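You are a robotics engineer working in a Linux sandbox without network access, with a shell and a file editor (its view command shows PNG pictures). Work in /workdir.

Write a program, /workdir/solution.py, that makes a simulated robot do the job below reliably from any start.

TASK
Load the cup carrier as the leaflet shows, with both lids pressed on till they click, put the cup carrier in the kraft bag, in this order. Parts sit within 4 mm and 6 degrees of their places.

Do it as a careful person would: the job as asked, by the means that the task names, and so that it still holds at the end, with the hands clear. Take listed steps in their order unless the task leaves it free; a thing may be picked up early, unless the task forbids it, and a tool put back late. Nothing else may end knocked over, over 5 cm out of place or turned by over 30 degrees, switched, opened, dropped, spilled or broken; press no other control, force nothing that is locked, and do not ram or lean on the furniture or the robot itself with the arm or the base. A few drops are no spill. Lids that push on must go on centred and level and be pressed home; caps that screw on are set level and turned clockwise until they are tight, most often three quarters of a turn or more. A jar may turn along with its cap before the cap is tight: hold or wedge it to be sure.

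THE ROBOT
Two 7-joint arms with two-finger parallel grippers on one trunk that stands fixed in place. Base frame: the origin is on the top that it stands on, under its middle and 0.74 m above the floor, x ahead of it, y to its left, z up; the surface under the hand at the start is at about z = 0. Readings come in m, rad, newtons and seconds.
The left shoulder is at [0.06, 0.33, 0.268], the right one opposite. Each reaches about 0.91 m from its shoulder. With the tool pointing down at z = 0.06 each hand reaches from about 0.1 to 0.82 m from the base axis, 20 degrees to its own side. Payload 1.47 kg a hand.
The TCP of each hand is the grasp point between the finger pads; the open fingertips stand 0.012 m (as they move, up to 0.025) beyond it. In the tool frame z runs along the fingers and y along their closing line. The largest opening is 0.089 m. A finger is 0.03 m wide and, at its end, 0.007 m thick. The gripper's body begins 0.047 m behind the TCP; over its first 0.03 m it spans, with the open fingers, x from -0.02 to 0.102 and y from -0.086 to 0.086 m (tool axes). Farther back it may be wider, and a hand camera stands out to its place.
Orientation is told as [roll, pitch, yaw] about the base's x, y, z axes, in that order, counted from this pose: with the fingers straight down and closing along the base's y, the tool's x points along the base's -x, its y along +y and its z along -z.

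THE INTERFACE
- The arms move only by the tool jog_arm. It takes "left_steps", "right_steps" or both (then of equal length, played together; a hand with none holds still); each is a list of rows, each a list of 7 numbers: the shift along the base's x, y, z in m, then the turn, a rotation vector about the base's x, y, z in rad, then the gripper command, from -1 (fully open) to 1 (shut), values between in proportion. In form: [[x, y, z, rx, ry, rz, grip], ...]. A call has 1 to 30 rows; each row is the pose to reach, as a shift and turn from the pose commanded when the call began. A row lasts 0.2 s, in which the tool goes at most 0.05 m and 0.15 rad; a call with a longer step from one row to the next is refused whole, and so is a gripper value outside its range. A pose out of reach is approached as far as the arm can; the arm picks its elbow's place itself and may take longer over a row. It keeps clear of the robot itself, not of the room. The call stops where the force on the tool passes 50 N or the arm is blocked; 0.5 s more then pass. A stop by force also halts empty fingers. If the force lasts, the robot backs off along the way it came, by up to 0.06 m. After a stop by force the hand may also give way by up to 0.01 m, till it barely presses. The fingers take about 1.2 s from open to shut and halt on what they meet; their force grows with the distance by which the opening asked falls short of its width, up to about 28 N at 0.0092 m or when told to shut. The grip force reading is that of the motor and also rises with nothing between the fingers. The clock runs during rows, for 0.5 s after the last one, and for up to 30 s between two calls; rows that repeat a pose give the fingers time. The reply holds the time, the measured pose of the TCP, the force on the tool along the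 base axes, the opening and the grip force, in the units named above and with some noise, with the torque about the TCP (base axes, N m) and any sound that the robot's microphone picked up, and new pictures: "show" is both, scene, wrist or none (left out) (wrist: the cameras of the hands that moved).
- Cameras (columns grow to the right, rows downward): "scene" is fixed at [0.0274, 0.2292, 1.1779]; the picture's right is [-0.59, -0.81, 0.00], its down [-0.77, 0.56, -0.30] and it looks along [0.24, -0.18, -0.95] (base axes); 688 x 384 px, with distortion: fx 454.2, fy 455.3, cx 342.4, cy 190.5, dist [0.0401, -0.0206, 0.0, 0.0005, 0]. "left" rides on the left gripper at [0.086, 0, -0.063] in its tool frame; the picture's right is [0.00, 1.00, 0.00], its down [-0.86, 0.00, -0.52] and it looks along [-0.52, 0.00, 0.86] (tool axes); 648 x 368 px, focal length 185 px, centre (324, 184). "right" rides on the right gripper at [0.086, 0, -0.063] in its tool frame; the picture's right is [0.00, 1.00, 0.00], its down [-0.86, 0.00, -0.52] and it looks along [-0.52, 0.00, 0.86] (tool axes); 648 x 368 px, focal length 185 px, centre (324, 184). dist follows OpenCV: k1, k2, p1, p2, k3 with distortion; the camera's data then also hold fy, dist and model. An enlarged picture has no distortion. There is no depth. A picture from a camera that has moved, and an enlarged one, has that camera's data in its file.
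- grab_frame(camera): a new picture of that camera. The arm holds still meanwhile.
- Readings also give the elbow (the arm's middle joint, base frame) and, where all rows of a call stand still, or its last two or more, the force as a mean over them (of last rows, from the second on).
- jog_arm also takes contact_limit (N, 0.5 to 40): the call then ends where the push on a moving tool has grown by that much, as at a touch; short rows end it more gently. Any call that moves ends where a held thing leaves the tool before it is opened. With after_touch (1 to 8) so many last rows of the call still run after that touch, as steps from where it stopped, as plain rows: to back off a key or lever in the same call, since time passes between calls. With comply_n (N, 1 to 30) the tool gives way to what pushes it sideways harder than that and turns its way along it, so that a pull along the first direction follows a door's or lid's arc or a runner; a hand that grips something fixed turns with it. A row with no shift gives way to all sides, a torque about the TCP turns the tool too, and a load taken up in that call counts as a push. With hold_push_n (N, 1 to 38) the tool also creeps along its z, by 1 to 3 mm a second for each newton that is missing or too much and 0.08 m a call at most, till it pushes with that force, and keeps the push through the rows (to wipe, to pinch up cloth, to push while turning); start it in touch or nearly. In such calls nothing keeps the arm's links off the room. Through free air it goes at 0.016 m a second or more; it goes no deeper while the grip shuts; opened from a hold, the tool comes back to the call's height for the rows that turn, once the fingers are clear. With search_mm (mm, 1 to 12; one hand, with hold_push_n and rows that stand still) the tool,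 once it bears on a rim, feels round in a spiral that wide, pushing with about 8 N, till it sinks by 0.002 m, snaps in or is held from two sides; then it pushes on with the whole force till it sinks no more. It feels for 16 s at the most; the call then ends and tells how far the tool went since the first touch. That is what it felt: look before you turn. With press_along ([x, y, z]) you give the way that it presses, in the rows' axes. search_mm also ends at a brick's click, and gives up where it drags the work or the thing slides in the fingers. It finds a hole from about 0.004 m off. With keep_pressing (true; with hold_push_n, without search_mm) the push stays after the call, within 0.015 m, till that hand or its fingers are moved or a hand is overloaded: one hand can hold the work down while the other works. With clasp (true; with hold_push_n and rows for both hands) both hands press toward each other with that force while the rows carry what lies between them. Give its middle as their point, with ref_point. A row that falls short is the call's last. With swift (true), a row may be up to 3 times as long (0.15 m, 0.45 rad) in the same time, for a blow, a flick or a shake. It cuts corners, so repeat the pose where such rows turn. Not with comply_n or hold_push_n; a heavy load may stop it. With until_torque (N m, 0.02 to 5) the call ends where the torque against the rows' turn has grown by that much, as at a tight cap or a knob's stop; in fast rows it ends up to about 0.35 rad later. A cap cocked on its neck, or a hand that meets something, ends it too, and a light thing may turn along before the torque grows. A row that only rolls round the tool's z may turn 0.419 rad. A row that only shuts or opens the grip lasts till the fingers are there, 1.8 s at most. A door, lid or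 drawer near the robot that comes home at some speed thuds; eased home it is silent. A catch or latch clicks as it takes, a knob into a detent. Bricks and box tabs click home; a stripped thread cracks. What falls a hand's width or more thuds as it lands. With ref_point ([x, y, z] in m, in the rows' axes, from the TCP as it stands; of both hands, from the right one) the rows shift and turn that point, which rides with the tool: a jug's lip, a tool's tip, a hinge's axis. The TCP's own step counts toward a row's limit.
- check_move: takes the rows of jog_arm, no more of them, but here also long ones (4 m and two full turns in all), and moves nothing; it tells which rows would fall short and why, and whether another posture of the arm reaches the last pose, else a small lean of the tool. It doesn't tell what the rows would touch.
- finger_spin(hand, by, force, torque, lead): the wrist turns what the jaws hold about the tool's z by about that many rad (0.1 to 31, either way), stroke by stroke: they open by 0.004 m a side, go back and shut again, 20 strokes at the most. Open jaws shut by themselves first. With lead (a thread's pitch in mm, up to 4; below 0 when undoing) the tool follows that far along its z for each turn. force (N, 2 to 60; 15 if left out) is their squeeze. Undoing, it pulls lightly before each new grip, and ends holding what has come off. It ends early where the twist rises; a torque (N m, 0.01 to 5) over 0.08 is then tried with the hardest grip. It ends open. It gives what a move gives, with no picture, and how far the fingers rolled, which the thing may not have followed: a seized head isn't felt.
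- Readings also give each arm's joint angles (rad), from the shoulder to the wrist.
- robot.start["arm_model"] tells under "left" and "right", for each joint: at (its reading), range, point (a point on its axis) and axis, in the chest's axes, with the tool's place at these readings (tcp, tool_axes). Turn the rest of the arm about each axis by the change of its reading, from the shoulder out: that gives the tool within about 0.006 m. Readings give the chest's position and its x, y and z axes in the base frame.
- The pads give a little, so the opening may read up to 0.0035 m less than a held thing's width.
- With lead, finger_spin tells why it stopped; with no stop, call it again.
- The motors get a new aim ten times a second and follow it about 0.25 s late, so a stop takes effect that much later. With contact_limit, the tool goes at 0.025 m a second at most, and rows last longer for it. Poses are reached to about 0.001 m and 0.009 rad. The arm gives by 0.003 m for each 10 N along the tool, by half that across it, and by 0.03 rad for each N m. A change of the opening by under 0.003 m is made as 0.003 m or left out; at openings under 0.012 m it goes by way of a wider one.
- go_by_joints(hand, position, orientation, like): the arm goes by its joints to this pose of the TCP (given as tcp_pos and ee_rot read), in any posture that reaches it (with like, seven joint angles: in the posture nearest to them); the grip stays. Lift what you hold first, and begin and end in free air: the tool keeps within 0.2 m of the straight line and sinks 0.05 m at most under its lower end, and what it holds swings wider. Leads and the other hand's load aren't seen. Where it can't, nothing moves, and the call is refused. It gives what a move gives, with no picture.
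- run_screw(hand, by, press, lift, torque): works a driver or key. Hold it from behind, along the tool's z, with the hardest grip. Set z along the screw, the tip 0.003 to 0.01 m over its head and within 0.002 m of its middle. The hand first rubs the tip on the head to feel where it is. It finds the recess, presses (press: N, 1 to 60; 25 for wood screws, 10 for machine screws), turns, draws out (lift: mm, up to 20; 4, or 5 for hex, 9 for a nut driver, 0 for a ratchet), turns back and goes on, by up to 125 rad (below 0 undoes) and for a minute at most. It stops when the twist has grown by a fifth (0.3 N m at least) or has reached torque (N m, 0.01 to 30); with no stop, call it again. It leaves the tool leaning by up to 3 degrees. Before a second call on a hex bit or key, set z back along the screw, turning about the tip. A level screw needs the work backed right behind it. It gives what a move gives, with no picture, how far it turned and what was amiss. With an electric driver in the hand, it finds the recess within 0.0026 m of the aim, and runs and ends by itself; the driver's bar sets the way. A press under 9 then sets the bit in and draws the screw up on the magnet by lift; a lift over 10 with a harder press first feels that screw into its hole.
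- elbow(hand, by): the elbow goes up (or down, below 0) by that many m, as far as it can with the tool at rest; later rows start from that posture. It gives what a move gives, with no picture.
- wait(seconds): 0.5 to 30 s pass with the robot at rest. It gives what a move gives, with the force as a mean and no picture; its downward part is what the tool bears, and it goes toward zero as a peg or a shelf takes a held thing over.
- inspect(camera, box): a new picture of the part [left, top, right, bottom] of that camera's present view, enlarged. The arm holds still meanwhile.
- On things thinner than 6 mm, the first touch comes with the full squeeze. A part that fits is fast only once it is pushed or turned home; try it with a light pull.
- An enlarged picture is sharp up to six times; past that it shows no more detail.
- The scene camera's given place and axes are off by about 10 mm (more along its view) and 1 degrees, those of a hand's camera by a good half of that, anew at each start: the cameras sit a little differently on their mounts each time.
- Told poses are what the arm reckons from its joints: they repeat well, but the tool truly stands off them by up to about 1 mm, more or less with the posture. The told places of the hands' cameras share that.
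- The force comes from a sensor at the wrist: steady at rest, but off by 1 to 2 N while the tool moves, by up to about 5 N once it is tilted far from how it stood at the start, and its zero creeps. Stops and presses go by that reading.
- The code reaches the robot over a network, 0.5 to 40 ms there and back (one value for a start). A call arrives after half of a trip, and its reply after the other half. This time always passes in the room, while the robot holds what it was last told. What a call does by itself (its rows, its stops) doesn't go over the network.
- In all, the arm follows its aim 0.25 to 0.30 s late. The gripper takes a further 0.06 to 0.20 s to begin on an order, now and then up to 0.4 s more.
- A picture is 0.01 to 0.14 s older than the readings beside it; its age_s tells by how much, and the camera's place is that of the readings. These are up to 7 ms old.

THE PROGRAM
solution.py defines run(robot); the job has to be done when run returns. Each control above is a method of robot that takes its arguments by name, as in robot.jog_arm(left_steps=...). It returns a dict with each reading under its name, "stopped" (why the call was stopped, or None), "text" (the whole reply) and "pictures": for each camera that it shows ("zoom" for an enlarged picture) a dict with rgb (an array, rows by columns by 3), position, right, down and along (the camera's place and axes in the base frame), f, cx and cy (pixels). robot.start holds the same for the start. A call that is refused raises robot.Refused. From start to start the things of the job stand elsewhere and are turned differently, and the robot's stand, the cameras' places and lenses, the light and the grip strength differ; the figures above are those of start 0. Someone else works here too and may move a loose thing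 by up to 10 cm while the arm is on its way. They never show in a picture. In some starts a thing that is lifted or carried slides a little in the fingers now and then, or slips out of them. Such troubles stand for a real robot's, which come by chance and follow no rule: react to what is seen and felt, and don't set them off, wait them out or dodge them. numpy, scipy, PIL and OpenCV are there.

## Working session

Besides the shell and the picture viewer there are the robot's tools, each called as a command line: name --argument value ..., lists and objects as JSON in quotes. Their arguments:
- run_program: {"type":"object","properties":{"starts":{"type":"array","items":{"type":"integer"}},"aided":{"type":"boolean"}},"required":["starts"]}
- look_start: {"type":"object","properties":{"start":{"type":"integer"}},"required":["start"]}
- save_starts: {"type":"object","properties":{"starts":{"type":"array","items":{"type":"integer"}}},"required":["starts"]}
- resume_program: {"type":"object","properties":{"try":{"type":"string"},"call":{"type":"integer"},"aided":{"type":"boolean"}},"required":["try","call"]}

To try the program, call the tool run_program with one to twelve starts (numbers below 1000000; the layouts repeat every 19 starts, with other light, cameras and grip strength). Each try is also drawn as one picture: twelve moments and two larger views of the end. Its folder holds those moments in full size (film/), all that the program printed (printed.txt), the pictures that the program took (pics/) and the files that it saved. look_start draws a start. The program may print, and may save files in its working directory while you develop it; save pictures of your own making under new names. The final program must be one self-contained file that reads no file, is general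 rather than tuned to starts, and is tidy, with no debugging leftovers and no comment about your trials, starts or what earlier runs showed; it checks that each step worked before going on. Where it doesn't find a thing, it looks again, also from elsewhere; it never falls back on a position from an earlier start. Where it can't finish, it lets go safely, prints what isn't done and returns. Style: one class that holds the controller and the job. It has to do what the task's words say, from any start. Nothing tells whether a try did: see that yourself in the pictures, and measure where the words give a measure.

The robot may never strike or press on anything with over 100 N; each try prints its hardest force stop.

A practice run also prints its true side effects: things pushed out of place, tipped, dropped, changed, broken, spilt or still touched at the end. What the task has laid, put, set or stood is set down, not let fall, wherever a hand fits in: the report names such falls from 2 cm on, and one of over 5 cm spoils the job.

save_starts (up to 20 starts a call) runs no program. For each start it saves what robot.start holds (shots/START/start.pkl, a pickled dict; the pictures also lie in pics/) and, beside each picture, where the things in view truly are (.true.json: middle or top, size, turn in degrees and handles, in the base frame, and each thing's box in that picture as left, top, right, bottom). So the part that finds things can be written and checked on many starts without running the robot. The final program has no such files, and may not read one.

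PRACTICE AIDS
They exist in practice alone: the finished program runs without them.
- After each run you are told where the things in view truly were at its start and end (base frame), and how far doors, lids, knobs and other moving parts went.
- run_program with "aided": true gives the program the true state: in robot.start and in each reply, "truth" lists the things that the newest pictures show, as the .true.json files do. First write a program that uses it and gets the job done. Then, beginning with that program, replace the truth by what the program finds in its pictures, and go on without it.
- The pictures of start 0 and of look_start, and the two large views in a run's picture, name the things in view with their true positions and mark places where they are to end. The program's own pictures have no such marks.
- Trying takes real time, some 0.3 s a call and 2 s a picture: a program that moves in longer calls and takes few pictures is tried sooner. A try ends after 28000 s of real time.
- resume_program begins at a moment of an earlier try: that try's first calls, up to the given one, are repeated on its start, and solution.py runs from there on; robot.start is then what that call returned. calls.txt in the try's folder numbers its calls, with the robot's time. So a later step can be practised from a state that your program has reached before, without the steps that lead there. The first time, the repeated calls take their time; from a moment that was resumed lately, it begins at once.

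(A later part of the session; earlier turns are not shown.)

```bash
cd /workdir && cat src/70_job.py
```

```text
    # ------------------------------------------------------------------------------ handling

    def rise(self):
        """Take the working hand straight up to where it can travel."""
        tool = self.tool(self.working)
        up = max(self.hover - tool[2, 3], headroom(self.held.kind, tool @ np.linalg.inv(self.way.tool)) if self.held else 0)
        if up > 0.002:
            self.glide(self.working, pose(Z * up) @ tool, 0.02 if self.held else 0.03)

    def check_grip(self):
        """Let the held thing, if any, follow the hand, or raise Missing if the fingers have lost it."""
        thing = self.held
        if not thing:
            return
        thing.frame = self.tool(self.working) @ np.linalg.inv(self.way.tool)
        if self.reply[self.working + "_grip_width"] < self.way.gripped - 0.004:
            self.held, origin = None, self.way.origin
            near = np.linalg.norm(origin.frame[:2, 3] - thing.frame[:2, 3]) < 0.05
            thing.base, thing.place = (origin.base, origin.place) if near else (None, pose(thing.frame[:3, 3] * [1, 1, 0]))
            raise Missing(thing)

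    def measure_grasp(self, view):
        """See how the held thing sits in the fingers now; it may have slid and turned between them."""
        self.check_grip()
        thing, before = self.held, self.held.frame
        views, pinch, axes = [self.close_up(view, moved(before, SKINS[thing.kind]), 20)], moved(before, self.way.point), view.tool[:3, :3]
        starts = [(3 * slide + 0.15 * abs(turn) + 0.08 * bool(slide or turn), pose(-Z * slide) @ about(pinch, axes[:, 1] * turn) @ before)
                  for slide, turn in product((0, 0.004, 0.008, 0.012), (0, -0.06, 0.06, -0.14, 0.14, -0.25, 0.25))]
        if self.fit(thing, views, 0.003, GRIPPED, axes) > 0.7 or self.fit_from(thing, starts, views, 0.003, GRIPPED, axes) > 0.22:
            self.way.tool = np.linalg.inv(thing.frame) @ view.tool
        self.check_grip()

    def approach(self, hand, way, station):
        """Bring a hand, opened for a hold, above a station; tells whether it got there."""
        self.use(hand)
        self.grip(hand, way.spread)
        self.hover = self.tool_at(hand, station.above)[0, 2, 3]
        return self.travel(hand, station.above)

    def pinch(self, thing, way):
        """Go the last stretch to a thing and shut the fingers on it; tells whether they hold it."""
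        hand = self.working
        if not self.reach(hand, steadied(thing.frame, way.point) @ way.tool):
            return False
        gripped = self.grip(hand, max(way.width - 0.011, 0))
        if abs(gripped - way.width) > 0.0045:
            self.grip(hand, way.spread)
            return False
        grasp = np.linalg.inv(self.tool(hand)) @ thing.frame
        point = moved(grasp, way.point)
        grasp = pose(-Y * point[1]) @ about(point, np.cross(grasp[:3, :3] @ way.tool[:3, 1], Y)) @ grasp
        self.way = SimpleNamespace(tool=np.linalg.inv(grasp), point=way.point, width=way.width, cost=0, gripped=gripped,
                                   origin=Thing(thing.kind, thing.place, thing.base))
        self.held, thing.base = thing, None
        return True

    def take(self, plan):
        """Pick a thing up as planned; tells whether it is in hand."""
        thing, hand, way = plan.thing, plan.hand, plan.way
        if thing.kind != "carrier":
            thing.frame = thing.frame @ np.linalg.inv(steadied(thing.frame, way.point)) @ plan.pick.tool @ np.linalg.inv(way.tool)
        if not self.approach(hand, way, plan.pick):
            return False
        self.watch(thing)
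        if not self.glide(hand, pose(Z * 0.04) @ steadied(thing.frame, way.point) @ way.tool, 0.02):
            return False
        self.watch(thing)
        if not self.pinch(thing, way):
            return False
        if thing.kind == "carrier":
            # Its weight is taken up slowly, or it would swing and tip the straws.
            self.glide(hand, pose(Z * 0.006) @ self.tool(hand), 0.001)
        self.rise()
        return True

    def hand_over(self):
        """Pass the held lid, which was upside down, to the other hand in free air; the hand that ends empty is parked."""
        lid, way, giver, taker = self.held, HOLDS["lid"][0], self.working, OTHER[self.working]
        quarter = ROUND[6 * SIDE[giver]]

        def level_with(hand, tool):
            postures, good = self.solve(hand, tool, [LEVEL])
            return good[0] and self.travel(hand, postures[0])

        if not level_with(giver, pose(MEETING, X * SIDE[giver] * np.pi / 2) @ quarter @ self.way.tool):
            return
        self.measure_grasp(self.look())
        self.held, self.working, lid.frame = None, taker, lid.frame @ quarter
        self.grip(taker, way.spread)
        near = level_with(taker, lid.frame @ pose(Z * 0.12) @ way.tool) and self.glide(taker, lid.frame @ pose(Z * 0.04) @ way.tool, 0.02)
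        seen = near and self.fit(lid, [self.close_up(self.look(), moved(lid.frame, SKINS["lid"]))], 0.005, PROPPED) > SURE
        empty = giver if seen and self.pinch(lid, way) else taker
        self.held = None
        self.grip(empty, OPEN)
        self.glide(empty, self.tool(empty) @ pose(-Z * 0.1), 0.02)
        self.use(OTHER[empty])
        self.held = lid
        self.check_grip()

    def felt(self):
        """The force and the torque on the working hand at rest."""
        self.call("wait", seconds=0.5)
        return np.array([self.reply[self.working + name] for name in ("_contact_force", "_ft_torque")])

    def lower(self, tool):
        """Let the held thing down until it bears on something; tells whether that is at this tool pose, or a slide's length above.

        A slide in the fingers feels like a touch, so a touch higher up has to come twice.
        """
        for _ in range(2):
            self.reach(self.working, pose(-Z * 0.0025) @ tool)
            if self.tool(self.working)[2, 3] - tool[2, 3] < 0.012:
                return True
        return False

    def insert(self, tool):
        """Lower the held thing into its hole, trying a little to each side where it meets the rim; tells whether it went in."""
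        for aside in NUDGES:
            self.glide(self.working, pose(aside + Z * APPROACH[self.held.kind]) @ tool, 0.01)
            if self.lower(pose(aside) @ tool):
                return True
            if abs(self.held.frame[2, 3] - PLATE) > 0.006:
                break
        return False

    def press_on(self, tool):
        """Ease the held lid over the rim that it meets at this tool pose and press it; tells whether it clicked.

        A lid that is centred sinks freely for a few mm. Else the torque tells on which side it has caught.
        """
        hand, rim, self.clicked = self.working, tool[2, 3], False
        for _ in range(8):
            self.reach(hand, pose(Z * 0.003) @ tool)
            if self.reply["stopped"]:
                return self.clicked
            self.glide(hand, pose(Z * 0.003) @ tool, 0.01)
            free = self.felt()
            self.glide(hand, pose(-Z * 0.0045) @ tool, 0.0015)
            force, torque = self.felt() - free
            reached = self.tool(hand)[:3, 3]
            if reached[2] < rim - 0.0019 or self.clicked:
                break
            caught = reached + np.cross(force, torque) / max(force @ force, 1) - self.held.frame[:3, 3]
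            rim, tool[:2, 3] = max(rim, reached[2]), reached[:2] + 0.001 * unit(caught[:2])
            self.jog(hand, [(0, 0, 0.007, 0, 0, 0)])
        else:
            return False
        for force in (22, 28, 34):
            if not self.clicked and self.tool(hand)[2, 3] > rim - 0.012:
                self.jog(hand, np.zeros((6, 6)), hold_push_n=force, press_along=[0, 0, -1])
        self.jog(hand, [(0, 0, GIVE * (self.felt() - free)[0, 2], 0, 0, 0)])
        return self.clicked

    def put(self, plan):
        """Set the held thing into its seat as planned and let go; tells whether it went in."""
        thing, hand, base = plan.thing, plan.hand, plan.seat.base
        seat = Thing(thing.kind, plan.seat.place, base)
        seat.frame = plan.place.tool @ np.linalg.inv(plan.way.tool)
        if not self.travel(hand, plan.place.above):
            return False
        self.hover = self.tool(hand)[2, 3]
        for shift in [] if seat.entry is None else seat.entry[1:3]:
            if not self.glide(hand, pose(shift) @ plan.place.tool, 0.01):
                return False
        over, points = pose(Z * (APPROACH[thing.kind] if base else 0.03)), SKINS[thing.kind]
        for _ in range(4):
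            self.measure_grasp(self.watch(base) if base else self.look())
            tool = seat.frame @ self.way.tool
            if np.linalg.norm(turn_between(plan.place.tool, tool)) > 0.1 or not self.glide(hand, over @ tool, 0.02):
                return False
            if np.abs(moved(thing.frame, points) - moved(over @ seat.frame, points)).max() < 0.003:
                break
        pressed = thing.kind == "lid" and bool(base)
        if not (self.press_on if pressed else self.insert if seat.socketed else self.lower)(tool):
            return False
        self.check_grip()
        self.grip(hand, self.way.width + RELEASE)
        self.held, thing.base, thing.place = None, base, seat.place @ pose(-Z * 0.005 * pressed)
        self.rise()
        self.watch(thing)
        return True

    def straighten(self, straw):
        """Look closely at a straw in its hole; tells whether it stands upright. If not, pinch it along its lean."""
        seat = min(self.seats(straw), key=lambda seat: np.linalg.norm(seat.place[:3, 3] - straw.place[:3, 3]))
        leaning, straw.place = straw.place, seat.place
        plan = self.best_pick(straw, ROUND[np.abs(ROUND[:, :2, 1] @ leaning[:2, 2]) > 0.95 * lean(leaning) - 0.002])
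        straw.place, upright = leaning, False
        if plan and self.approach(plan.hand, plan.way, plan.pick):
            hand, tool = plan.hand, plan.pick.tool
            seen = self.locate(straw, [self.close_up(self.look(), moved(seat.frame, SKINS["straw"]), 30)], 0.004) > SURE + 0.1
            upright = seen and lean(straw.frame) < 0.04
            aligned = seen and not upright and abs(unit(straw.frame[:2, 2]) @ tool[:2, 1]) > 0.8
            if aligned and self.glide(hand, pose(Z * 0.04) @ tool, 0.02) and self.reach(hand, tool):
                self.grip(hand, 0)
                self.grip(hand, plan.way.spread)
        self.rise()
        return upright

    def straighten_straws(self):
        """Tells whether both straws were seen upright, at once or after some pinches."""
        return all([any(self.straighten(straw) for _ in range(7)) for straw in self.all("straw")])

    def push(self, thing):
        """Push a thing that no hand can grip to where it has more room, and raise Missing; return if there is no way."""
        plan = not thing.base and self.plan_push(thing)
        if plan:
            hand, tool = plan.hand, plan.station.tool
            self.failures.append((hand, tool))
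            if self.approach(hand, plan.way, plan.station) and self.glide(hand, pose(Z * 0.08) @ tool, 0.02):
                self.watch(thing)
                if self.reach(hand, tool):
                    self.glide(hand, pose(plan.stroke) @ tool, 0.005, contact_limit=12)
                    self.glide(hand, pose(-0.01 * unit(plan.stroke)) @ self.tool(hand), 0.005)
                    thing.frame = pose(plan.shift) @ thing.frame
            raise Missing(thing)

    def let_go(self):
        """Stand whatever is held on a free spot, or else let it straight down, and draw the hand back."""
        with suppress(Missing):
            plan = self.held and self.plan_shift(self.held, self.grips(self.held))
            if plan:
                self.put(plan)
        with suppress(Missing):
            if self.held:
                self.lower(pose(-Z * moved(self.held.frame, SKINS[self.held.kind])[:, 2].min()) @ self.tool(self.working))
                self.grip(self.working, self.way.width + RELEASE)
                self.held = None
        self.rise()

    # ------------------------------------------------------------------------------ the job

    def seats(self, thing):
        """The free places where a thing may end."""
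        if thing.kind == "carrier":
            return [Thing(thing.kind, BAG_SEAT, self.all("bag")[0])]
        if thing.kind == "lid":
            seats = [Thing(thing.kind, pose(Z * 0.115), cup) for cup in self.all("cup")]
        else:
            seats = [Thing(thing.kind, pose(seat), self.all("carrier")[0]) for seat in SEATS[thing.kind]]
        if thing.kind == "cup":
            return [seats[thing.colour == "green"]]
        return [seat for seat in seats if not any(other is not thing and other.base is seat.base and
                                                  np.linalg.norm(other.place[:2, 3] - seat.place[:2, 3]) < 0.01 for other in self.things)]

    def seated(self, thing):
        """Whether a thing is in its place. A lid is given a cup for its base only once it has clicked."""
        middle = Z * SKINS[thing.kind][:, 2].max() / 2
        leeway = 0.025 if thing.kind == "carrier" else 0.01
        return any(thing.base is seat.base and lean(thing.place) < 0.15
                   and np.linalg.norm(moved(thing.place, middle) - moved(seat.place, middle)) < leeway for seat in self.seats(thing))

    def undone(self):
        parts = [thing for kind in ORDER for thing in sorted(self.all(kind), key=lambda thing: thing.colour != "red")]
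        return [part for part in parts if not self.seated(part)]

    def advance(self, part):
        """Do the next move toward seating a part."""
        thing = self.held or part
        overturned = thing.kind == "lid" and (self.way.tool[2, 2] > 0 if self.held else thing.frame[2, 2] < 0)
        plan = (self.held or self.best_pick(thing)) if overturned else self.next_move(part)
        if not plan:
            if not self.held:
                self.push(part)
            raise Unfinished(f"no hand can bring a {part.kind} to its place")
        if not (self.held or self.take(plan)):
            self.give_up(plan.hand, plan.pick, plan.thing)
        if overturned:
            self.hand_over()
        elif not self.put(plan):
            self.give_up(plan.hand, plan.place, plan.seat.base)

    def give_up(self, hand, station, target):
        """Note a station that failed and raise Missing; every other time its target is to be looked for again."""
        self.failures.append((hand, station.tool))
        raise Missing(target) if target and len(self.failures) % 2 == 0 else Missing()

    def recover(self, part, missing):
        """Draw back and look for the things that were not where they had been."""
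        while True:
            try:
                self.rise()
                if not missing:
                    return
                thing = missing.pop(0)
                before = thing.frame
                if not self.find_again(thing) and not thing.base and (thing is part or thing.kind in ("carrier", "bag")):
                    raise Unfinished(f"a {thing.kind} is nowhere to be seen")
                if np.linalg.norm(thing.frame[:3, 3] - before[:3, 3]) < 0.01:
                    self.vouched.append(thing)
            except Missing as more:
                missing += more.args

    def pack(self):
        self.survey()
        while self.undone():
            part = self.undone()[0]
            if not self.tries[part]:
                self.vouched, self.failures = [], []
                if part.kind == "carrier" and not self.held:
                    self.straighten_straws()
            self.tries[part] += 1
            if self.tries[part] > 14:
                raise Unfinished(f"a {part.kind} does not go into its place")
            try:
                self.advance(part)
            except Missing as missing:
                self.recover(part, list(missing.args))
            except self.robot.Refused:
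                self.recover(part, [])
        if not self.straighten_straws():
            print("A straw was not seen to stand upright in its hole.")

    def work(self):
        try:
            self.pack()
        except (Unfinished, self.robot.Refused) as reason:
            self.let_go()
            left = [part.kind for part in self.undone()] if self.ground else ORDER
            print(f"Stopped, since {reason}. Not in place: {', '.join(left)}.")
        self.park(self.working)


def run(robot):
    Packer(robot).work()
```

```bash
cd /workdir && cat src/50_see.py src/60_find.py
```

```text
    # ------------------------------------------------------------------------------ cameras

    def camera(self, view):
        mount = self.mounts[view.hand]
        return view.told @ pose(mount[:3], mount[3:])

    def project(self, view, points):
        """Pixels and depths of points."""
        camera = self.camera(view)
        local = (points - camera[:3, 3]) @ camera[:3, :3]
        return view.focal * local[..., :2] / np.maximum(local[..., 2:], 1e-3) + view.centre, local[..., 2]

    def calibrate(self, hand, views):
        """Find how a camera truly sits on its hand: the rays to a feature in two pictures have to meet."""
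        sift, matcher, pairs = cv2.SIFT_create(500, contrastThreshold=0.015, enable_precise_upscale=True), cv2.BFMatcher(), []
        for view in views:
            if view.features is None:
                grey = (255 * (cv2.cvtColor(view.rgb, cv2.COLOR_RGB2GRAY) / 255) ** 0.6).astype(np.uint8)
                keys, codes = sift.detectAndCompute(grey, None)
                view.features = np.array([(*(key.pt - view.centre) / view.focal, 1) for key in keys]), codes
        for (i, one), (j, two) in combinations(enumerate(view.features for view in views), 2):
            if min(len(one[0]), len(two[0])) > 2:
                pairs += [(i, j, *one[0][best.queryIdx], *two[0][best.trainIdx])
                          for best, second in matcher.knnMatch(one[1], two[1], k=2) if best.distance < 0.72 * second.distance]
        pairs, told = np.array(pairs).reshape(-1, 8), np.array([view.told for view in views])
        pairs = pairs[np.abs(pairs[:, 2:4] - pairs[:, 5:7]).max(1) > 0.02]

        def misses(mount):
            one, two = (told @ pose(mount[:3], mount[3:]))[pairs[:, :2].T.astype(int)]
            rays = [np.einsum("nij,nj->ni", camera[:, :3, :3], ray) for camera, ray in ((one, pairs[:, 2:5]), (two, pairs[:, 5:]))]
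            base, normal = two[:, :3, 3] - one[:, :3, 3], np.cross(*rays)
            lines = [np.einsum("nij,ni->nj", camera[:, :3, :2], np.cross(base, ray)) for camera, ray in zip((two, one), rays)]
            depth = (np.cross(base, rays[1]) * normal).sum(1) / (normal ** 2).sum(1)
            return views[0].focal * (base * normal).sum(1) / np.linalg.norm(np.hstack(lines), axis=1), one[:, 2, 3] + depth * rays[0][:, 2]

        mount = np.zeros(6)
        miss, height = misses(mount)
        pairs = pairs[(np.abs(miss) < 20) & (height > -0.9) & (height < 0.28)]
        for scale in (5, 2, 1, 0.5):
            mount = least_squares(lambda mount: np.r_[misses(mount)[0], 40 * mount], mount, loss="cauchy", f_scale=scale, x_scale=0.01).x
        self.mounts[hand] = mount
        return np.count_nonzero(np.abs(misses(mount)[0]) < 1)

    # ------------------------------------------------------------------------------ measuring

    def edges_in(self, view, kind, frame, others):
        """The edges that a view can show of a thing in this frame, past the other solids."""
        eye = self.camera(view)[:3, 3]
        local = moved(np.linalg.inv(frame), eye)
        edges, own = facing_edges(kind, local), SOLIDS[kind] if local[2] > 0 else []
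        if kind == "napkin" and self.holds(kind):
            squeezed = self.way.tool[:3, 1]
            edges["point"] -= np.outer(edges["point"] @ squeezed, squeezed) * (1 - self.way.gripped / (self.way.width + 0.001))
        pixels, depth = self.project(view, moved(frame, edges["point"]))
        edges = edges[(depth > 0.03) & (depth < 0.6) & (np.abs(pixels - view.size / 2) < view.size / 2 - 4).all(1)]
        for solids, grown in ((placed(frame, own), -0.0052), (others + view.jaws, 0.001)):
            if len(edges):
                edges = edges[~hidden(moved(frame, edges["point"]), eye, solids, grown)]
        rays, centres = moved(frame, edges["point"]) - eye, view.body[:, :3] - eye
        nearest = np.clip(centres @ rays.T / (rays ** 2).sum(1), 0, 1)[..., None] * rays
        return edges[(np.linalg.norm(nearest - centres[:, None], axis=2) > view.body[:, 3:]).all(0)]

    def match(self, view, edges, reach):
        """For each edge point, the nearest step in the picture across it.

        Gives how far off it is in pixels, its contrast from 0 to 1, and the pixels per m by which a
        shift of the point, along each base axis, moves it that way.
        """
        pixels, depth = self.project(view, edges["point"])
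        axes = self.camera(view)[:3, :3]
        effect = (view.focal * axes.T[:2] - (pixels - view.centre)[:, :, None] * axes.T[2]) / depth[:, None, None]
        across = unit(np.einsum("nij,nj->ni", effect, edges["tangent"]))[:, ::-1] * [1, -1]
        across *= np.sign(np.einsum("ni,nij,nj->n", across, effect, edges["rise"]))[:, None]
        span = max(reach * view.focal / depth.mean(), 1.5)
        step = max(span / 10, 0.6)
        offsets = step * np.arange(-int(span / step) - 5, int(span / step) + 6)
        grid = (pixels[:, None] + offsets[:, None] * across[:, None]).astype(np.float32)
        along = across[:, None, ::-1].astype(np.float32) * np.float32([1, -1])
        colours = np.mean([cv2.remap(view.rgb, grid + aside * along, None, cv2.INTER_LINEAR, borderMode=cv2.BORDER_REPLICATE)
                           for aside in (-1, 0, 1)], 0)
        slope = gaussian_filter1d(np.einsum("nkc,nc->nk", colours, edges["tone"]), 1.3, order=1) * 5 / (colours.mean((1, 2))[:, None] + 15)
        slope = np.maximum(slope, -slope * edges["flip"][:, None])
        before, middle, after = slope[:, :-2], slope[:, 1:-1], slope[:, 2:]
        merit = np.tanh(2 * middle) * (middle >= before) * (middle > after) * np.exp(-0.7 * (offsets[1:-1] / span) ** 2)
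        best = np.arange(len(edges)), merit.argmax(1)
        shift = 0.5 * (after - before)[best] / np.maximum((2 * middle - before - after)[best], 1e-9)
        found = merit[best] > 0
        return (offsets[1:-1][best[1]] + step * shift) * found, np.tanh(2 * middle[best]) * found, np.einsum("ni,nij->nj", across, effect)

    @staticmethod
    def settle(effects, misses, weights, scale, leeway, offset):
        """The change that best removes the misses, outliers aside, within a leeway about an earlier value."""
        change, scale = np.zeros(len(leeway)), np.maximum(scale, 0.35)
        for ease in (3, 2, 1.4, 1, 1):
            trust = weights / (1 + ((misses - effects @ change) / (ease * scale)) ** 2) ** 2 / scale ** 2
            change = np.linalg.solve(effects.T * trust @ effects + np.diag(leeway ** -2.0), effects.T * trust @ misses - offset / leeway ** 2)
        return change

    def sightings(self, thing, views):
        """The views that show a thing, each with the edges that it shows."""
        others = [solid for other in self.things if other is not thing for solid in placed(other.frame, SOLIDS[other.kind])]
        return [(view, edges) for view in views for edges in [self.edges_in(view, thing.kind, thing.frame, others)] if len(edges) > 4]

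    def shown(self, thing, views):
        """The share of a thing's edges that the best of the views shows."""
        return max((len(edges) for _, edges in self.sightings(thing, views)), default=0) / len(EDGES[thing.kind])

    def evidence(self, frame, sightings, reach):
        """The points, misses, contrasts and effects of all edges seen of a thing in this frame."""
        parts = [(edges["point"], *self.match(view, edges, reach)) for view, own in sightings for edges in [turned(frame, own)]]
        return [np.concatenate(column) for column in zip(*parts)]

    def fit(self, thing, views, reach, leeway=STANDING, axes=np.eye(3)):
        """Move a thing to where the views show it, from at most reach away; gives how well they agree, 0 to 1.

        The leeway tells how freely it may shift along and turn about each of the axes.
        """
        frame, total, sightings = thing.frame, np.zeros(6), self.sightings(thing, views)
        if sum(len(edges) for _, edges in sightings) < 12:
            return 0.0
        for reach in np.geomspace(reach, 0.0015, 3 + int(reach > 0.005) + int(reach > 0.015)):
            points, misses, contrasts, effects = self.evidence(frame, sightings, reach)
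            pivot, density = points.mean(0), np.linalg.norm(effects, axis=1)
            effects = np.c_[effects @ axes, np.cross(points - pivot, effects) @ axes]
            change = self.settle(effects, misses, contrasts, 0.25 * reach * density, leeway, total)
            frame, total = pose(pivot + axes @ change[:3], axes @ change[3:]) @ pose(-pivot) @ frame, total + change
        thing.frame = frame
        return float(np.mean(contrasts * (np.abs(misses - effects @ change) < np.maximum(0.0012 * density, 0.8))))

    def fit_from(self, thing, starts, views, *settings):
        """Fit a thing from each of several (handicap, frame) and keep the best, not merely the most hidden; gives its score."""
        fits = []
        for handicap, thing.frame in starts:
            fits.append((self.shown(thing, views) ** 0.5, self.fit(thing, views, *settings) - handicap, thing.frame))
        _, score, thing.frame = max(fits, key=lambda fit: fit[0] * fit[1])
        return score

    def locate(self, thing, views, reach, leeway=STANDING):
        """Fit a thing near its last frame; a straw may have tipped in its hole since."""
        starts, pivot = [(0, thing.frame)], Z * 0.025
        if thing.kind == "straw" and thing.base:
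            upright = steadied(thing.frame, pivot)
            starts += [(0.02, upright)] + [(0.04, upright @ about(pivot, tip * spin[:3, 0])) for tip in (0.05, 0.09) for spin in ROUND[::2]]
        return self.fit_from(thing, starts, views, reach, SEATED if thing.socketed else leeway)

    def refine_mount(self, hand, views):
        """Correct a camera's mount by the edges of the known things."""
        effects, misses, contrasts = [], [], []
        for thing in self.things:
            for view, edges in self.sightings(thing, [view for view in views if view.hand == hand and thing.kind not in ("bag", "leaflet")]):
                points, miss, contrast, effect = self.evidence(thing.frame, [(view, edges)], 0.003)
                camera = self.camera(view)
                effects += list(-np.c_[effect @ camera[:3, :3], np.cross(points - camera[:3, 3], effect) @ camera[:3, :3]])
                misses, contrasts = misses + list(miss), contrasts + list(contrast)
        if effects:
            self.mounts[hand] += self.settle(np.array(effects), np.array(misses), np.array(contrasts), 0.6, np.repeat([0.0003, 0.0006], 3), 0)

    # ------------------------------------------------------------------------------ searching

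    def slopes(self, views, corner, cells, cell, height, tone):
        """How a tone changes along x and y on a level grid, as a mean over the views."""
        sums, x, y = np.zeros((3, *cells), np.float32), *(corner[k] + cell * np.arange(cells[k], dtype=np.float32) for k in (0, 1))
        for view in views:
            camera = self.camera(view)
            lens = np.array([[view.focal, 0, view.centre[0]], [0, view.focal, view.centre[1]], Z])
            mapping = lens @ camera[:3, :3].T @ np.c_[cell * Y, cell * X, np.r_[corner, height] - camera[:3, 3]]
            above_fingers = view.rgb[:max(int(view.centre[1] + 0.316 * view.focal), 1)]
            plane = cv2.warpPerspective(cv2.cvtColor(above_fingers, cv2.COLOR_RGB2RGBA), mapping, tuple(cells[::-1]),
                                        flags=cv2.INTER_LINEAR | cv2.WARP_INVERSE_MAP).astype(np.float32)
            mixed = cv2.GaussianBlur(cv2.transform(plane, np.array([[*tone, 0], [1 / 3, 1 / 3, 1 / 3, 0], [0, 0, 0, 1 / 255]])), (5, 5), 0.9)
            mixed, level, inside = cv2.split(mixed)
            slope = np.array([cv2.Sobel(mixed, -1, *order) for order in ((0, 1), (1, 0))]) / (level + 15)
            rise = np.float32(camera[2, 3] - height)
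            span = np.sqrt((x[:, None] - np.float32(camera[0, 3])) ** 2 + (y - np.float32(camera[1, 3])) ** 2 + rise ** 2)
            ahead = np.add.outer(mapping[2, 1] * np.arange(cells[0]), mapping[2, 0] * np.arange(cells[1])) > 0.03 - mapping[2, 2]
            weight = (cv2.erode(inside, None) > 0.999) * ahead * rise / span * np.minimum(0.35 / span, 1) ** 2
            sums[:2] += slope * (weight / np.sqrt(1 + (slope ** 2).sum(0)))
            sums[2] += weight
        return sums[:2] / (sums[2] + 0.4)

    def candidates(self, kind, views, low, high, rests):
        """Where between two corners the views look most like such a thing in each of the rests: (likeness, frame)."""
        shapes = [turned(rest, facing_edges(kind, moved(np.linalg.inv(rest), Z * 0.4)) if lean(rest) else np.concatenate(CURVES[kind][0]))
                  for rest in rests]
        size = max(np.linalg.norm(shape["point"][:, :2], axis=1).max() for shape in shapes)
        cell = 0.002 if size < 0.09 else 0.003 if size < 0.13 else 0.006
        border, cells, fields, found = int(size / cell) + 2, ((np.array(high) - low) / cell).astype(int), {}, []
        for rest, edges in zip(rests, shapes):
            step = 0.005 if lean(rest) else 0.001
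            levels = [(round(point[2] / step) * step, tuple(tone)) for point, tone in zip(edges["point"], edges["tone"])]
            for level in set(levels) - set(fields):
                fields[level] = self.slopes(views, np.subtract(low, border * cell), cells + 2 * border, cell, *level)
            best, yaws = np.zeros((2, *cells), np.float32)
            turns = 360 if lean(rest) or kind in ("carrier", "leaflet") else 180 if kind in ("stand", "bag", "napkin") else 1
            for yaw in np.radians(np.arange(0, turns, 4)):
                score, shape = np.zeros(cells, np.float32), turned(pose(turn=Z * yaw), edges)
                for (i, j), rise, level in zip(np.rint(shape["point"][:, :2] / cell).astype(int) + border, unit(shape["rise"][:, :2]), levels):
                    for slope, share in zip(fields[level], rise):
                        cv2.scaleAdd(slope[i:i + cells[0], j:j + cells[1]], share / len(edges), score, score)
                yaws[score > best] = yaw
                best = np.maximum(best, score)
            peaks = np.argwhere((best == maximum_filter(best, int(max(size * (not lean(rest)), 0.02) / cell))) & (best > 0.02))
            found += [(best[tuple(peak)], pose((*(low + cell * peak), 0), Z * yaws[tuple(peak)]) @ rest)
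                      for peak in sorted(peaks, key=lambda peak: -best[tuple(peak)])[:6]]
        return found

    def find(self, kind, views, low, high, rests=ROUND[:1], leeway=STANDING):
        """What the views show of a kind between two corners, clear of the known things: (score, frame), the surest first."""
        solids, found = [solid for other in self.things for solid in placed(other.frame, SOLIDS[other.kind])] + self.feet(), []
        cores = np.array([at[:3, 3] for at, _, _ in SOLIDS[kind]])
        for likeness, frame in sorted(self.candidates(kind, views, low, high, rests), key=lambda entry: -entry[0])[:40]:
            thing = Thing(kind, frame)
            if self.fit(thing, views, 0.02 if kind in ("leaflet", "bag") else 0.006, leeway) < SURE:
                continue
            score = self.fit(thing, views, 0.004, leeway)
            if kind == "bag" and thing.frame[0, 0] < 0:
                thing.frame = thing.frame @ ROUND[12]
            # A thing that is propped up may have one end in a hole.
            sunk = np.mean(distance(moved(thing.frame, SKINS[kind]), solids) < -0.004) > 0.3 * (leeway is PROPPED)
            apart = distance(moved(thing.frame, cores), solids).min() > 0.003 and moved(thing.frame, EDGES[kind]["point"])[:, 2].min() > -0.004
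            if score > SURE and apart and not sunk and self.shown(thing, views) > 0.15:
                found.append((score * likeness ** 0.5, score, thing.frame))
        return [(score, frame) for _, score, frame in sorted(found, key=lambda entry: -entry[0])]

    def redness(self, cup, views):
        """How much redder than green the dot on a cup looks."""
        values = []
        for view in views:
            pixels, depth = self.project(view, moved(cup.frame, np.array([(0, 0, 0.115), (0.015, 0, 0.115)])))
            if depth[0] > 0.05 and (np.abs(pixels - view.size / 2) < view.size / 2 - 2).all():
                dot, white = view.rgb[tuple(np.rint(pixels).astype(int).T[::-1])] + 10.0
                values.append(RED @ (dot / white))
        return np.median(values)

    # ------------------------------------------------------------------------------ looking

    def look(self):
        hand = self.working
        self.call("wait", seconds=0.5)
        covers = [self.spheres(side, self.joints(side), OPEN) for side in SIDE]
        body = np.vstack([MAST] + [np.c_[centres[0], radii][links < 7] for centres, radii, links in covers])
        jaws = placed(self.tool(hand), fingers(self.reply[hand + "_grip_width"]))
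        return View(hand, self.robot.grab_frame(camera=hand)["pictures"][hand], self.tool(hand), jaws, body)

    def close_up(self, view, points, border=10):
        """An enlarged picture of these points from where a view was just taken."""
        pixels, _ = self.project(view, points)
        low, high = np.clip([pixels.min(0) - border, pixels.max(0) + border], 0, view.size)
        half = np.maximum((high - low) / 2, view.size / 10)
        middle = np.clip((low + high) / 2, half, view.size - half)
        box = np.r_[middle - half, middle + half].astype(int).tolist()
        return View(view.hand, self.robot.inspect(camera=view.hand, box=box)["pictures"]["zoom"], view.tool, view.jaws, view.body)

    def sweep(self, hand, spot, detail=None):
        """Views from all round a spot on the table, and if some points are given close-ups of them too."""
        self.use(hand)
        postures, views = [], []
        for k in range(5):
            stance = pose(Z * 0.34, Y * 0.25 * (k % 3 - 1)) @ DOWN
            if self.held:
                stance = pose((0, 0.2 if self.held.kind == "carrier" else 0.05, headroom(self.held.kind, np.eye(4)))) @ self.way.tool
            posture = self.plain_posture(hand, pose((*spot, 0), Z * (0.4 * np.pi * k + 3 * spot[1])) @ stance)
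            if posture is not None and self.transit_gap(hand, posture[None])[0] > 0:
                postures.append(posture)
        for posture in sorted(postures, key=lambda posture: posture[6], reverse=bool(self.joints(hand)[6] > 0)):
            if self.travel(hand, posture):
                views.append(self.look())
                if detail is not None:
                    views.append(self.close_up(views[-1], detail))
        return views

    def survey(self):
        """Calibrate both cameras and find all things, looking from more spots until none is missing or in doubt."""
        views, near = [], np.array([-0.15, -0.75])
        for hand, spots in SPOTS.items():
            own = self.sweep(hand, spots[0]) + self.sweep(hand, spots[1])
            if self.calibrate(hand, own) < 40:
                raise Unfinished(f"the {hand} camera shows too little to be calibrated")
            views += own
        self.things = [Thing("leaflet", frame) for _, frame in self.find("leaflet", views, near, (0.8, 0.9))[:1]]
        for more, sure in (([("left", 2), ("left", 3)], 0.42), ([("left", 4), ("right", 3), ("right", 2), ("right", 4)], SURE)):
            views += [view for hand, number in more for view in self.sweep(hand, SPOTS[hand][number])]
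            self.things = []
            for kind, count in COUNTS.items():
                found = self.find(kind, views, near, (0.8 if kind == "leaflet" else 0.62, 0.85))
                for score, frame in found:
                    apart = all(np.linalg.norm(frame[:2, 3] - other.frame[:2, 3]) > 0.02 for other in self.all(kind))
                    if apart and len(self.all(kind)) < count and score > sure:
                        self.things.append(Thing(kind, frame))
            missing = [kind for kind, count in COUNTS.items() if len(self.all(kind)) < count]
            if not missing:
                break
        else:
            raise Unfinished("these are not to be seen: " + ", ".join(missing))
        stand = self.all("stand")[0]
        stocks = [[Thing(kind, turn @ pose(place), stand) for kind, place in STOCK] for turn in ROUND[::12]]
        self.things += max(stocks, key=lambda stock: sum(self.fit(thing, views, 0.004, SEATED) for thing in stock))
        for _ in range(2):
            for hand in SIDE:
                self.refine_mount(hand, views)
            for thing in self.things:
                self.locate(thing, views, 0.004)
        for cup, colour in zip(sorted(self.all("cup"), key=lambda cup: self.redness(cup, views)), ("green", "red")):
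            cup.colour = colour
        self.ground = Delaunay(np.vstack([moved(thing.frame, SKINS[thing.kind])[:, :2] for thing in self.things if thing.kind != "leaflet"]))

    def confirm(self, thing, views, reach, leeway=STANDING):
        """Fit a thing to views if they agree with it; tells False where they should show it and do not."""
        before, shown = thing.place, self.shown(thing, views)
        if self.locate(thing, views, reach, leeway) > SURE - 0.08 * (thing.kind == "bag"):
            return True
        thing.place = before
        return shown < 0.25 or thing in self.vouched

    def watch(self, thing):
        """Measure a thing from where the hand stands, and see that those around it are still in place."""
        view, missing, places = self.look(), [], {other: other.place for other in self.things}
        for other in self.things:
            if not (other.base or other.kind == "leaflet" or other is self.held or np.linalg.norm(other.frame[:2, 3] - thing.frame[:2, 3]) > 0.3):
                if not self.confirm(other, [view], 0.006):
                    missing.append(other)
                if not thing.rests_on(other) or other.kind == "bag" and other is not thing:
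                    other.place = places[other]
        if missing:
            raise Missing(*missing)
        if thing.kind == "bag":
            return view
        before, points = thing.frame, moved(thing.frame, SKINS[thing.kind])
        close = self.close_up(view, points[points[:, 2] < 0.06] if thing.kind == "carrier" else points)
        if not self.confirm(thing, [close], 0.004, NEARBY):
            raise Missing(thing)
        if np.array_equal(thing.frame, before):
            # The close-up shows too little of it, and earlier ones were finer than the whole view.
            for other, place in places.items():
                other.place = place
        elif not thing.socketed:
            # Its height is known, so a seeming change of height is the camera's error along the line of sight.
            camera = self.camera(view)
            sight = points.mean(0) - camera[:3, 3]
            error = sight * (thing.frame[2, 3] - before[2, 3]) / min(sight[2], -0.03)
            thing.frame = pose(-error) @ thing.frame
            if abs(before[2, 3]) < 0.001:
                self.mounts[view.hand][:3] -= 0.4 * np.clip(error @ camera[:3, :3], -0.002, 0.002)
        return view

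    def check_load(self, thing, views):
        """See that the parts that go along with a thing are still in their places."""
        missing = [part for part in self.things if part.base is thing and not self.confirm(part, views, 0.004)]
        if missing:
            raise Missing(*missing)

    def search(self, thing, views, spot, radius):
        """The ways in which a thing seems to rest near a spot: (score, frame)."""
        everything, self.things = self.things, [other for other in self.things if not other.rests_on(thing)]
        flat, propped = FALLEN.get(thing.kind, ([], []))
        found = self.find(thing.kind, views, spot - radius, spot + radius, [np.eye(4)] + flat)
        if propped and radius < 0.2:
            found += [(score - 0.05, frame) for score, frame in self.find(thing.kind, views, spot - radius, spot + radius, propped, PROPPED)]
        self.things = everything
        return found

    def find_again(self, thing):
        """Look for a thing from all round its last place, and from farther spots if need be; tells whether it is seen."""
        last, spot, views, found = thing.frame, moved(thing.frame, SKINS[thing.kind]).mean(0)[:2], [], [(0, None)]
        hands = [self.working] if self.held else sorted(SIDE, key=lambda side: np.linalg.norm(spot - self.arms[side].shoulder[:2]))
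        home = self.arms[hands[0]].shoulder[:2] + (0.25, 0)
        lookouts = [(hands[0], spot + share * (home - spot), spot, radius) for share, radius in ((0, 0.15), (0.5, 0.19))]
        lookouts += sorted(((hand, np.array(far), np.array(far), 0.25) for hand in hands for far in SPOTS[hand]),
                           key=lambda lookout: np.linalg.norm(lookout[1] - spot))[:0 if thing.base and thing.base.kind != "stand" else None]
        for number, (hand, stance, middle, radius) in enumerate(lookouts):
            views = views[-6:] + self.sweep(hand, stance, moved(pose((*middle, 0)), 0.8 * radius * ROUND[:, :3, 0]))
            if len(views) < 6:
                continue
            for _ in range(3):
                self.refine_mount(hand, views)
            stays = self.locate(thing, views, 0.006)
            found += self.search(thing, views, middle, radius) if stays < 0.55 else []
            score, frame = max(found, key=lambda entry: entry[0])
            if score > max(stays + 0.08, 0.57 - 0.015 * number if thing.kind in FALLEN else SURE + 0.1):
                backward = thing.kind == "stand" and frame[:3, 0] @ last[:3, 0] < 0
                thing.base, thing.place = None, frame @ ROUND[12 * backward]
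            elif stays < SURE + 0.07:
                thing.frame = last
                continue
            self.check_load(thing, views)
            return True
        return False
```

```bash
cd /workdir && cat dev/trace.py dev/tr.sh build.sh dev/drop.py
```

```text
# ---- development trace
import pickle, time, traceback, sys
np.set_printoptions(precision=1, suppress=True, linewidth=200)
NAMES = {'cup carrier': 'carrier', 'black tea cup': 'cup', 'green tea cup': 'cup', 'syrup vial': 'vial', 'paper-wrapped straw': 'straw',
         'napkin bundle': 'napkin', 'sip lid': 'lid', 'kraft bag': 'bag', 'leaflet': 'leaflet', 'straw stand': 'stand'}
MID = dict(carrier=0.0885, cup=0.0575, vial=0.035, straw=0.075, napkin=0.045, lid=0.01, bag=0.075, leaflet=0.133, stand=0.02)


class Spy:
    def __init__(s, robot, log):
        s.r, s.log, s.truth, s.start, s.Refused, s.n, s.time = robot, log, [], robot.start, robot.Refused, 0, 0

    def __getattr__(s, name):
        def f(**kw):
            s.n += 1
            try: r = getattr(s.r, name)(**kw)
            except s.Refused as e:
                s.log('  REFUSED', name, str(e)[:200]); raise
            s.time = r.get('time', s.time)
            if r.get('truth') is not None and r.get('pictures'): s.truth = r['truth']
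            heard = [l for l in r['text'].split('\n') if l.startswith('heard')]
            if r['stopped'] or heard or 'hold_push_n' in kw:
                h = 'left' if 'left_steps' in kw or kw.get('hand') == 'left' else 'right'
                s.log('  ', name, str(r['stopped'])[:110], heard, np.array(r.get(h + '_tcp_pos', 0)) * 1e3, r.get(h + '_contact_force'), r.get(h + '_grip_width'))
            return r
        return f


class Traced(Packer):
    def __init__(s, robot):
        s.file = open('trace.txt', 'w'); s.fits = []; s.snaps = []; s.depth = 0; s.quiet = False
        super().__init__(Spy(robot, s.log))

    def log(s, *a):
        print('%4d %5.0f' % (s.robot.n, s.robot.time), *a, file=s.file, flush=True)

    def err(s, thing):
        c = moved(thing.frame, Z * MID[thing.kind])
        T = [t for t in s.robot.truth if NAMES.get(t['name']) == thing.kind]
        if not T: return ''
        t = min(T, key=lambda t: np.linalg.norm(c - t['centre']))
        return 'err %s tilt %.1f/%s' % ((c - t['centre']) * 1e3, np.degrees(np.arccos(min(thing.frame[2, 2], 1))), t.get('tilt'))

    def fit(s, thing, views, reach, leeway=STANDING, axes=np.eye(3)):
        before = thing.frame
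        state = [(t.kind, t.frame, t is thing) for t in s.things]
        q = super().fit(thing, views, reach, leeway, axes)
        if len(views) == 1 and not s.quiet:
            zoom = views[0].focal > 190
            n = sum(len(e) for _, e in s.sightings(thing, views))
            if zoom or n > 0.3 * len(EDGES[thing.kind]):
                d = (moved(thing.frame, Z * MID[thing.kind]) - moved(before, Z * MID[thing.kind])) @ axes * 1e3
                if zoom or q < 0.36:
                    s.log('   fit#%d' % len(s.fits), 'HELD' if leeway is GRIPPED else 'zoom' if zoom else 'wide', thing.kind, 'q %.2f n %d' % (q, n), 'd', d, np.degrees(turn_between(before, thing.frame) @ axes), s.err(thing))
                s.fits.append(dict(kind=thing.kind, before=before, after=thing.frame, view=views[0], reach=reach, leeway=leeway, axes=axes, q=q, state=state,
                                   mounts={h: m.copy() for h, m in s.mounts.items()}, truth=s.robot.truth, call=s.robot.n))
        return q

    def survey(s):
        super().survey()
        s.log('survey', [(t.kind, t.colour, (t.frame[:3, 3] * 1e3).round().tolist()) for t in s.things])

    def take(s, plan):
        thing = plan.thing
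        s.log('TAKE', thing.kind, plan.hand, 'lean %.0f' % np.degrees(lean(plan.pick.tool @ DOWN)), 'margins %.2f %.2f' % (plan.pick.margin, getattr(plan, 'place', plan.pick).margin), thing.frame[:3, 3] * 1e3, '->', hasattr(plan, 'seat') and plan.seat.base and plan.seat.base.kind)
        r = super().take(plan)
        if not r: s.log('  NOT TAKEN', s.reply[plan.hand + '_grip_width']); print('not taken', thing.kind, s.robot.n)
        return r

    def put(s, plan):
        thing = plan.thing
        s.log('PUT', thing.kind, plan.seat.base and plan.seat.base.kind, 'width %.4f' % s.way.gripped)
        r = super().put(plan)
        s.log('  done' if r else '  NOT IN', thing.place[:3, 3] * 1e3, 'lean %.1f' % np.degrees(lean(thing.place)))
        if not r: print('not in', thing.kind, s.robot.n)
        elif not s.seated(thing): print('shifted' if not plan.seat.base else 'NOT SEATED', thing.kind, s.robot.n)
        return r

    def measure_grasp(s, view):
        s.check_grip()
        thing = s.held; before = thing.frame; s.quiet = True; n = len(s.fits)
        state = [(t.kind, t.frame, t is thing) for t in s.things]
        super().measure_grasp(view)
        s.quiet = False
        axes = view.tool[:3, :3]; after = thing.frame
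        q = Packer.fit(s, thing, [s.zoomed], 0.002, GRIPPED, axes); thing.frame = after
        d = (moved(after, s.way.point) - moved(before, s.way.point)) @ axes * 1e3
        s.log('   fit#%d' % n, 'HELD', thing.kind, 'q %.2f' % q, 'd', d, np.degrees(turn_between(before, after) @ axes), s.err(thing))
        s.fits.append(dict(kind=thing.kind, before=before, after=after, view=s.zoomed, reach=0.003, leeway=GRIPPED, axes=axes, q=q, state=state, gripped=s.way.gripped,
                           mounts={h: m.copy() for h, m in s.mounts.items()}, truth=s.robot.truth, call=s.robot.n))

    def fit_from(s, thing, starts, views, *a):
        if len(starts) < 2 or s.quiet: return super().fit_from(thing, starts, views, *a)
        before = thing.frame; s.quiet = True; q = super().fit_from(thing, starts, views, *a); s.quiet = False
        if len(views) == 1:
            s.log('   fit#%d' % len(s.fits), 'multi', thing.kind, 'q %.2f' % q, s.err(thing))
            s.fits.append(dict(kind=thing.kind, before=before, after=thing.frame, view=views[0], reach=a[0], leeway=a[1], axes=np.eye(3), q=q, state=[(t.kind, t.frame, t is thing) for t in s.things],
                               mounts={h: m.copy() for h, m in s.mounts.items()}, truth=s.robot.truth, call=s.robot.n))
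        return q

    def straighten(s, straw):
        s.snap('straighten'); n = s.robot.n; r = super().straighten(straw); s.log('STRAIGHTEN', r, s.robot.n - n, 'calls'); return r

    def grip(s, hand, opening):
        r = super().grip(hand, opening)
        if np.linalg.norm(s.reply[hand + '_contact_force']) > 5: s.log('  grip force', s.reply[hand + '_contact_force'])
        return r

    def close_up(s, *a, **k):
        s.zoomed = super().close_up(*a, **k); return s.zoomed

    def snap(s, tag, **extra):
        index = {id(t): i for i, t in enumerate(s.things)}
        way = s.held and {k: v for k, v in vars(s.way).items() if k != 'origin'}
        s.snaps.append(dict(tag=tag, call=s.robot.n, things=[(t.kind, t.place, index.get(id(t.base)), t.colour) for t in s.things], held=index.get(id(s.held)), way=way,
                            reply={k: v for k, v in s.reply.items() if k != 'pictures'}, mounts={h: m.copy() for h, m in s.mounts.items()},
                            opening=dict(s.opening), working=s.working, truth=s.robot.truth, start={k: v for k, v in s.robot.start.items() if k != 'pictures'},
                            ground=s.ground and s.ground.points, failures=list(s.failures), hover=s.hover, **extra))
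        s.log('  snap#%d' % (len(s.snaps) - 1), tag)

    def travel(s, hand, goal):
        r = super().travel(hand, goal)
        if not r: s.snap('travel failed', hand=hand, goal=goal)
        return r

    def advance(s, part):
        s.snap('advance ' + part.kind, part=s.things.index(part))
        try: super().advance(part)
        except Missing as m:
            s.log('  MISSING', [t.kind for t in m.args]); raise

    def glide(s, hand, target, *a, **k):
        r = super().glide(hand, target, *a, **k)
        if not r and not s.reply['stopped'] and np.linalg.norm(s.tool(hand)[:3, 3] - target[:3, 3]) > 0.0045:
            s.log('  SHORT', (s.tool(hand)[:3, 3] - target[:3, 3]) * 1e3, s.reply['text'][:300].replace('\n', ' | ')); s.snap('short', hand=hand, target=target)
        return r

    def search(s, thing, views, spot, radius):
        s.snap('search ' + thing.kind, thing=s.things.index(thing), views=[{k: v for k, v in vars(v).items() if k != 'features'} for v in views], spot=spot, radius=radius)
        t = time.process_time(); R = super().search(thing, views, spot, radius); r = max(R, key=lambda e: e[0], default=(0, None))
        s.log('  search %.2f' % r[0], r[1] is not None and (r[1][:3, 3] * 1e3, '%.0f' % np.degrees(lean(r[1]))), '%.0fs' % (time.process_time() - t)); return R

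    def hand_over(s):
        h = s.working; s.log('HAND OVER'); super().hand_over(); s.log('  passed', h != s.working, s.way.gripped); print('hand over', h != s.working, s.robot.n)

    def push(s, thing):
        s.log("PUSH", thing.kind); print("push", thing.kind, s.robot.n); super().push(thing)

    def find_again(s, thing):
        before = thing.frame
        s.log('FIND AGAIN', thing.kind); print('find again', thing.kind, s.robot.n)
        r = super().find_again(thing)
        s.log('  found', r, (thing.frame[:3, 3] - before[:3, 3]) * 1e3, s.err(thing), [(t['centre'], t.get('tilt')) for t in s.robot.truth if NAMES.get(t['name']) == thing.kind]); return r


def finish(c, job):
    try: job()
    except Exception:
        traceback.print_exc(file=c.file); traceback.print_exc(limit=-2, file=sys.stdout)
    finally:
        for f in c.fits:
            if not isinstance(f['view'], dict): f['view'] = vars(f['view'])
        pickle.dump(c.fits, open('fits.pkl', 'wb')); pickle.dump(c.snaps, open('snaps.pkl', 'wb')); c.file.close()


def run(robot):
    c = Traced(robot); finish(c, c.work)
#!/bin/sh
# tr.sh RUN START FROM TO
awk -v a=$3 -v b=$4 '$1>=a && $1<=b' /workdir/runs/$(printf %03d $1)_start$2/trace.txt | sed 's/the force on the tool changed by as much as was asked[^[]*/TOUCH /; s/; the commanded pose is now the measured one//; s/jog_arm stopped in/stop/' | cut -c1-190
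#!/bin/sh
# usage: build.sh [extra files]  -> solution.py
cd /workdir; cat src/[0-9]*.py > dev/sol.py; cat dev/sol.py "$@" > solution.py


KINDS = ('vial', 'napkin', 'cup', 'lid', 'straw')


class Dropper(Traced):
    def __init__(s, robot):
        super().__init__(robot)
        s.dropped, s.plan_now = set(), None
        s.rng = np.random.default_rng(int(robot.start['pictures']['left']['rgb'].sum()) + SEED if 'pictures' in robot.start else SEED)

    def take(s, plan):
        s.plan_now = plan
        try: return super().take(plan)
        finally: s.plan_now = None

    def rise(s):
        t, hand, rng = s.held, s.working, s.rng
        if not (t and s.plan_now and t.kind in KINDS and t not in s.dropped): return super().rise()
        s.dropped.add(t)
        h = rng.uniform(0.06, 0.26); a = rng.uniform(0, 2 * np.pi); v = np.array([np.cos(a), np.sin(a), 0])
        if h > 0.19:
            super().rise()
            s.carry(hand, s.joints(hand) + rng.uniform(0.1, 0.5) * (s.plan_now.place.above - s.joints(hand)) * np.array([1, 1, 1, 1, 0.3, 0.3, 0.1]))
        else: s.glide(hand, pose(Z * h) @ s.tool(hand), 0.02)
        s.check_grip()
        s.log('FORCED DROP', t.kind, t.frame[:3, 3] * 1e3); print('drop', t.kind, round(t.frame[2, 3], 2), s.robot.n)
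        s.opening[hand] = min(s.way.width + 0.015, OPEN)
        s.jog(hand, [np.r_[k * 0.008 * v, k * 0.04 * np.cross(v, Z)] for k in (1, 2, 3, 4)])
        s.grip(hand, min(s.way.width + 0.015, OPEN)); s.grip(hand, max(s.way.width - 0.011, 0))


SEED = 0


def run(robot):
    c = Dropper(robot); finish(c, c.work)
```

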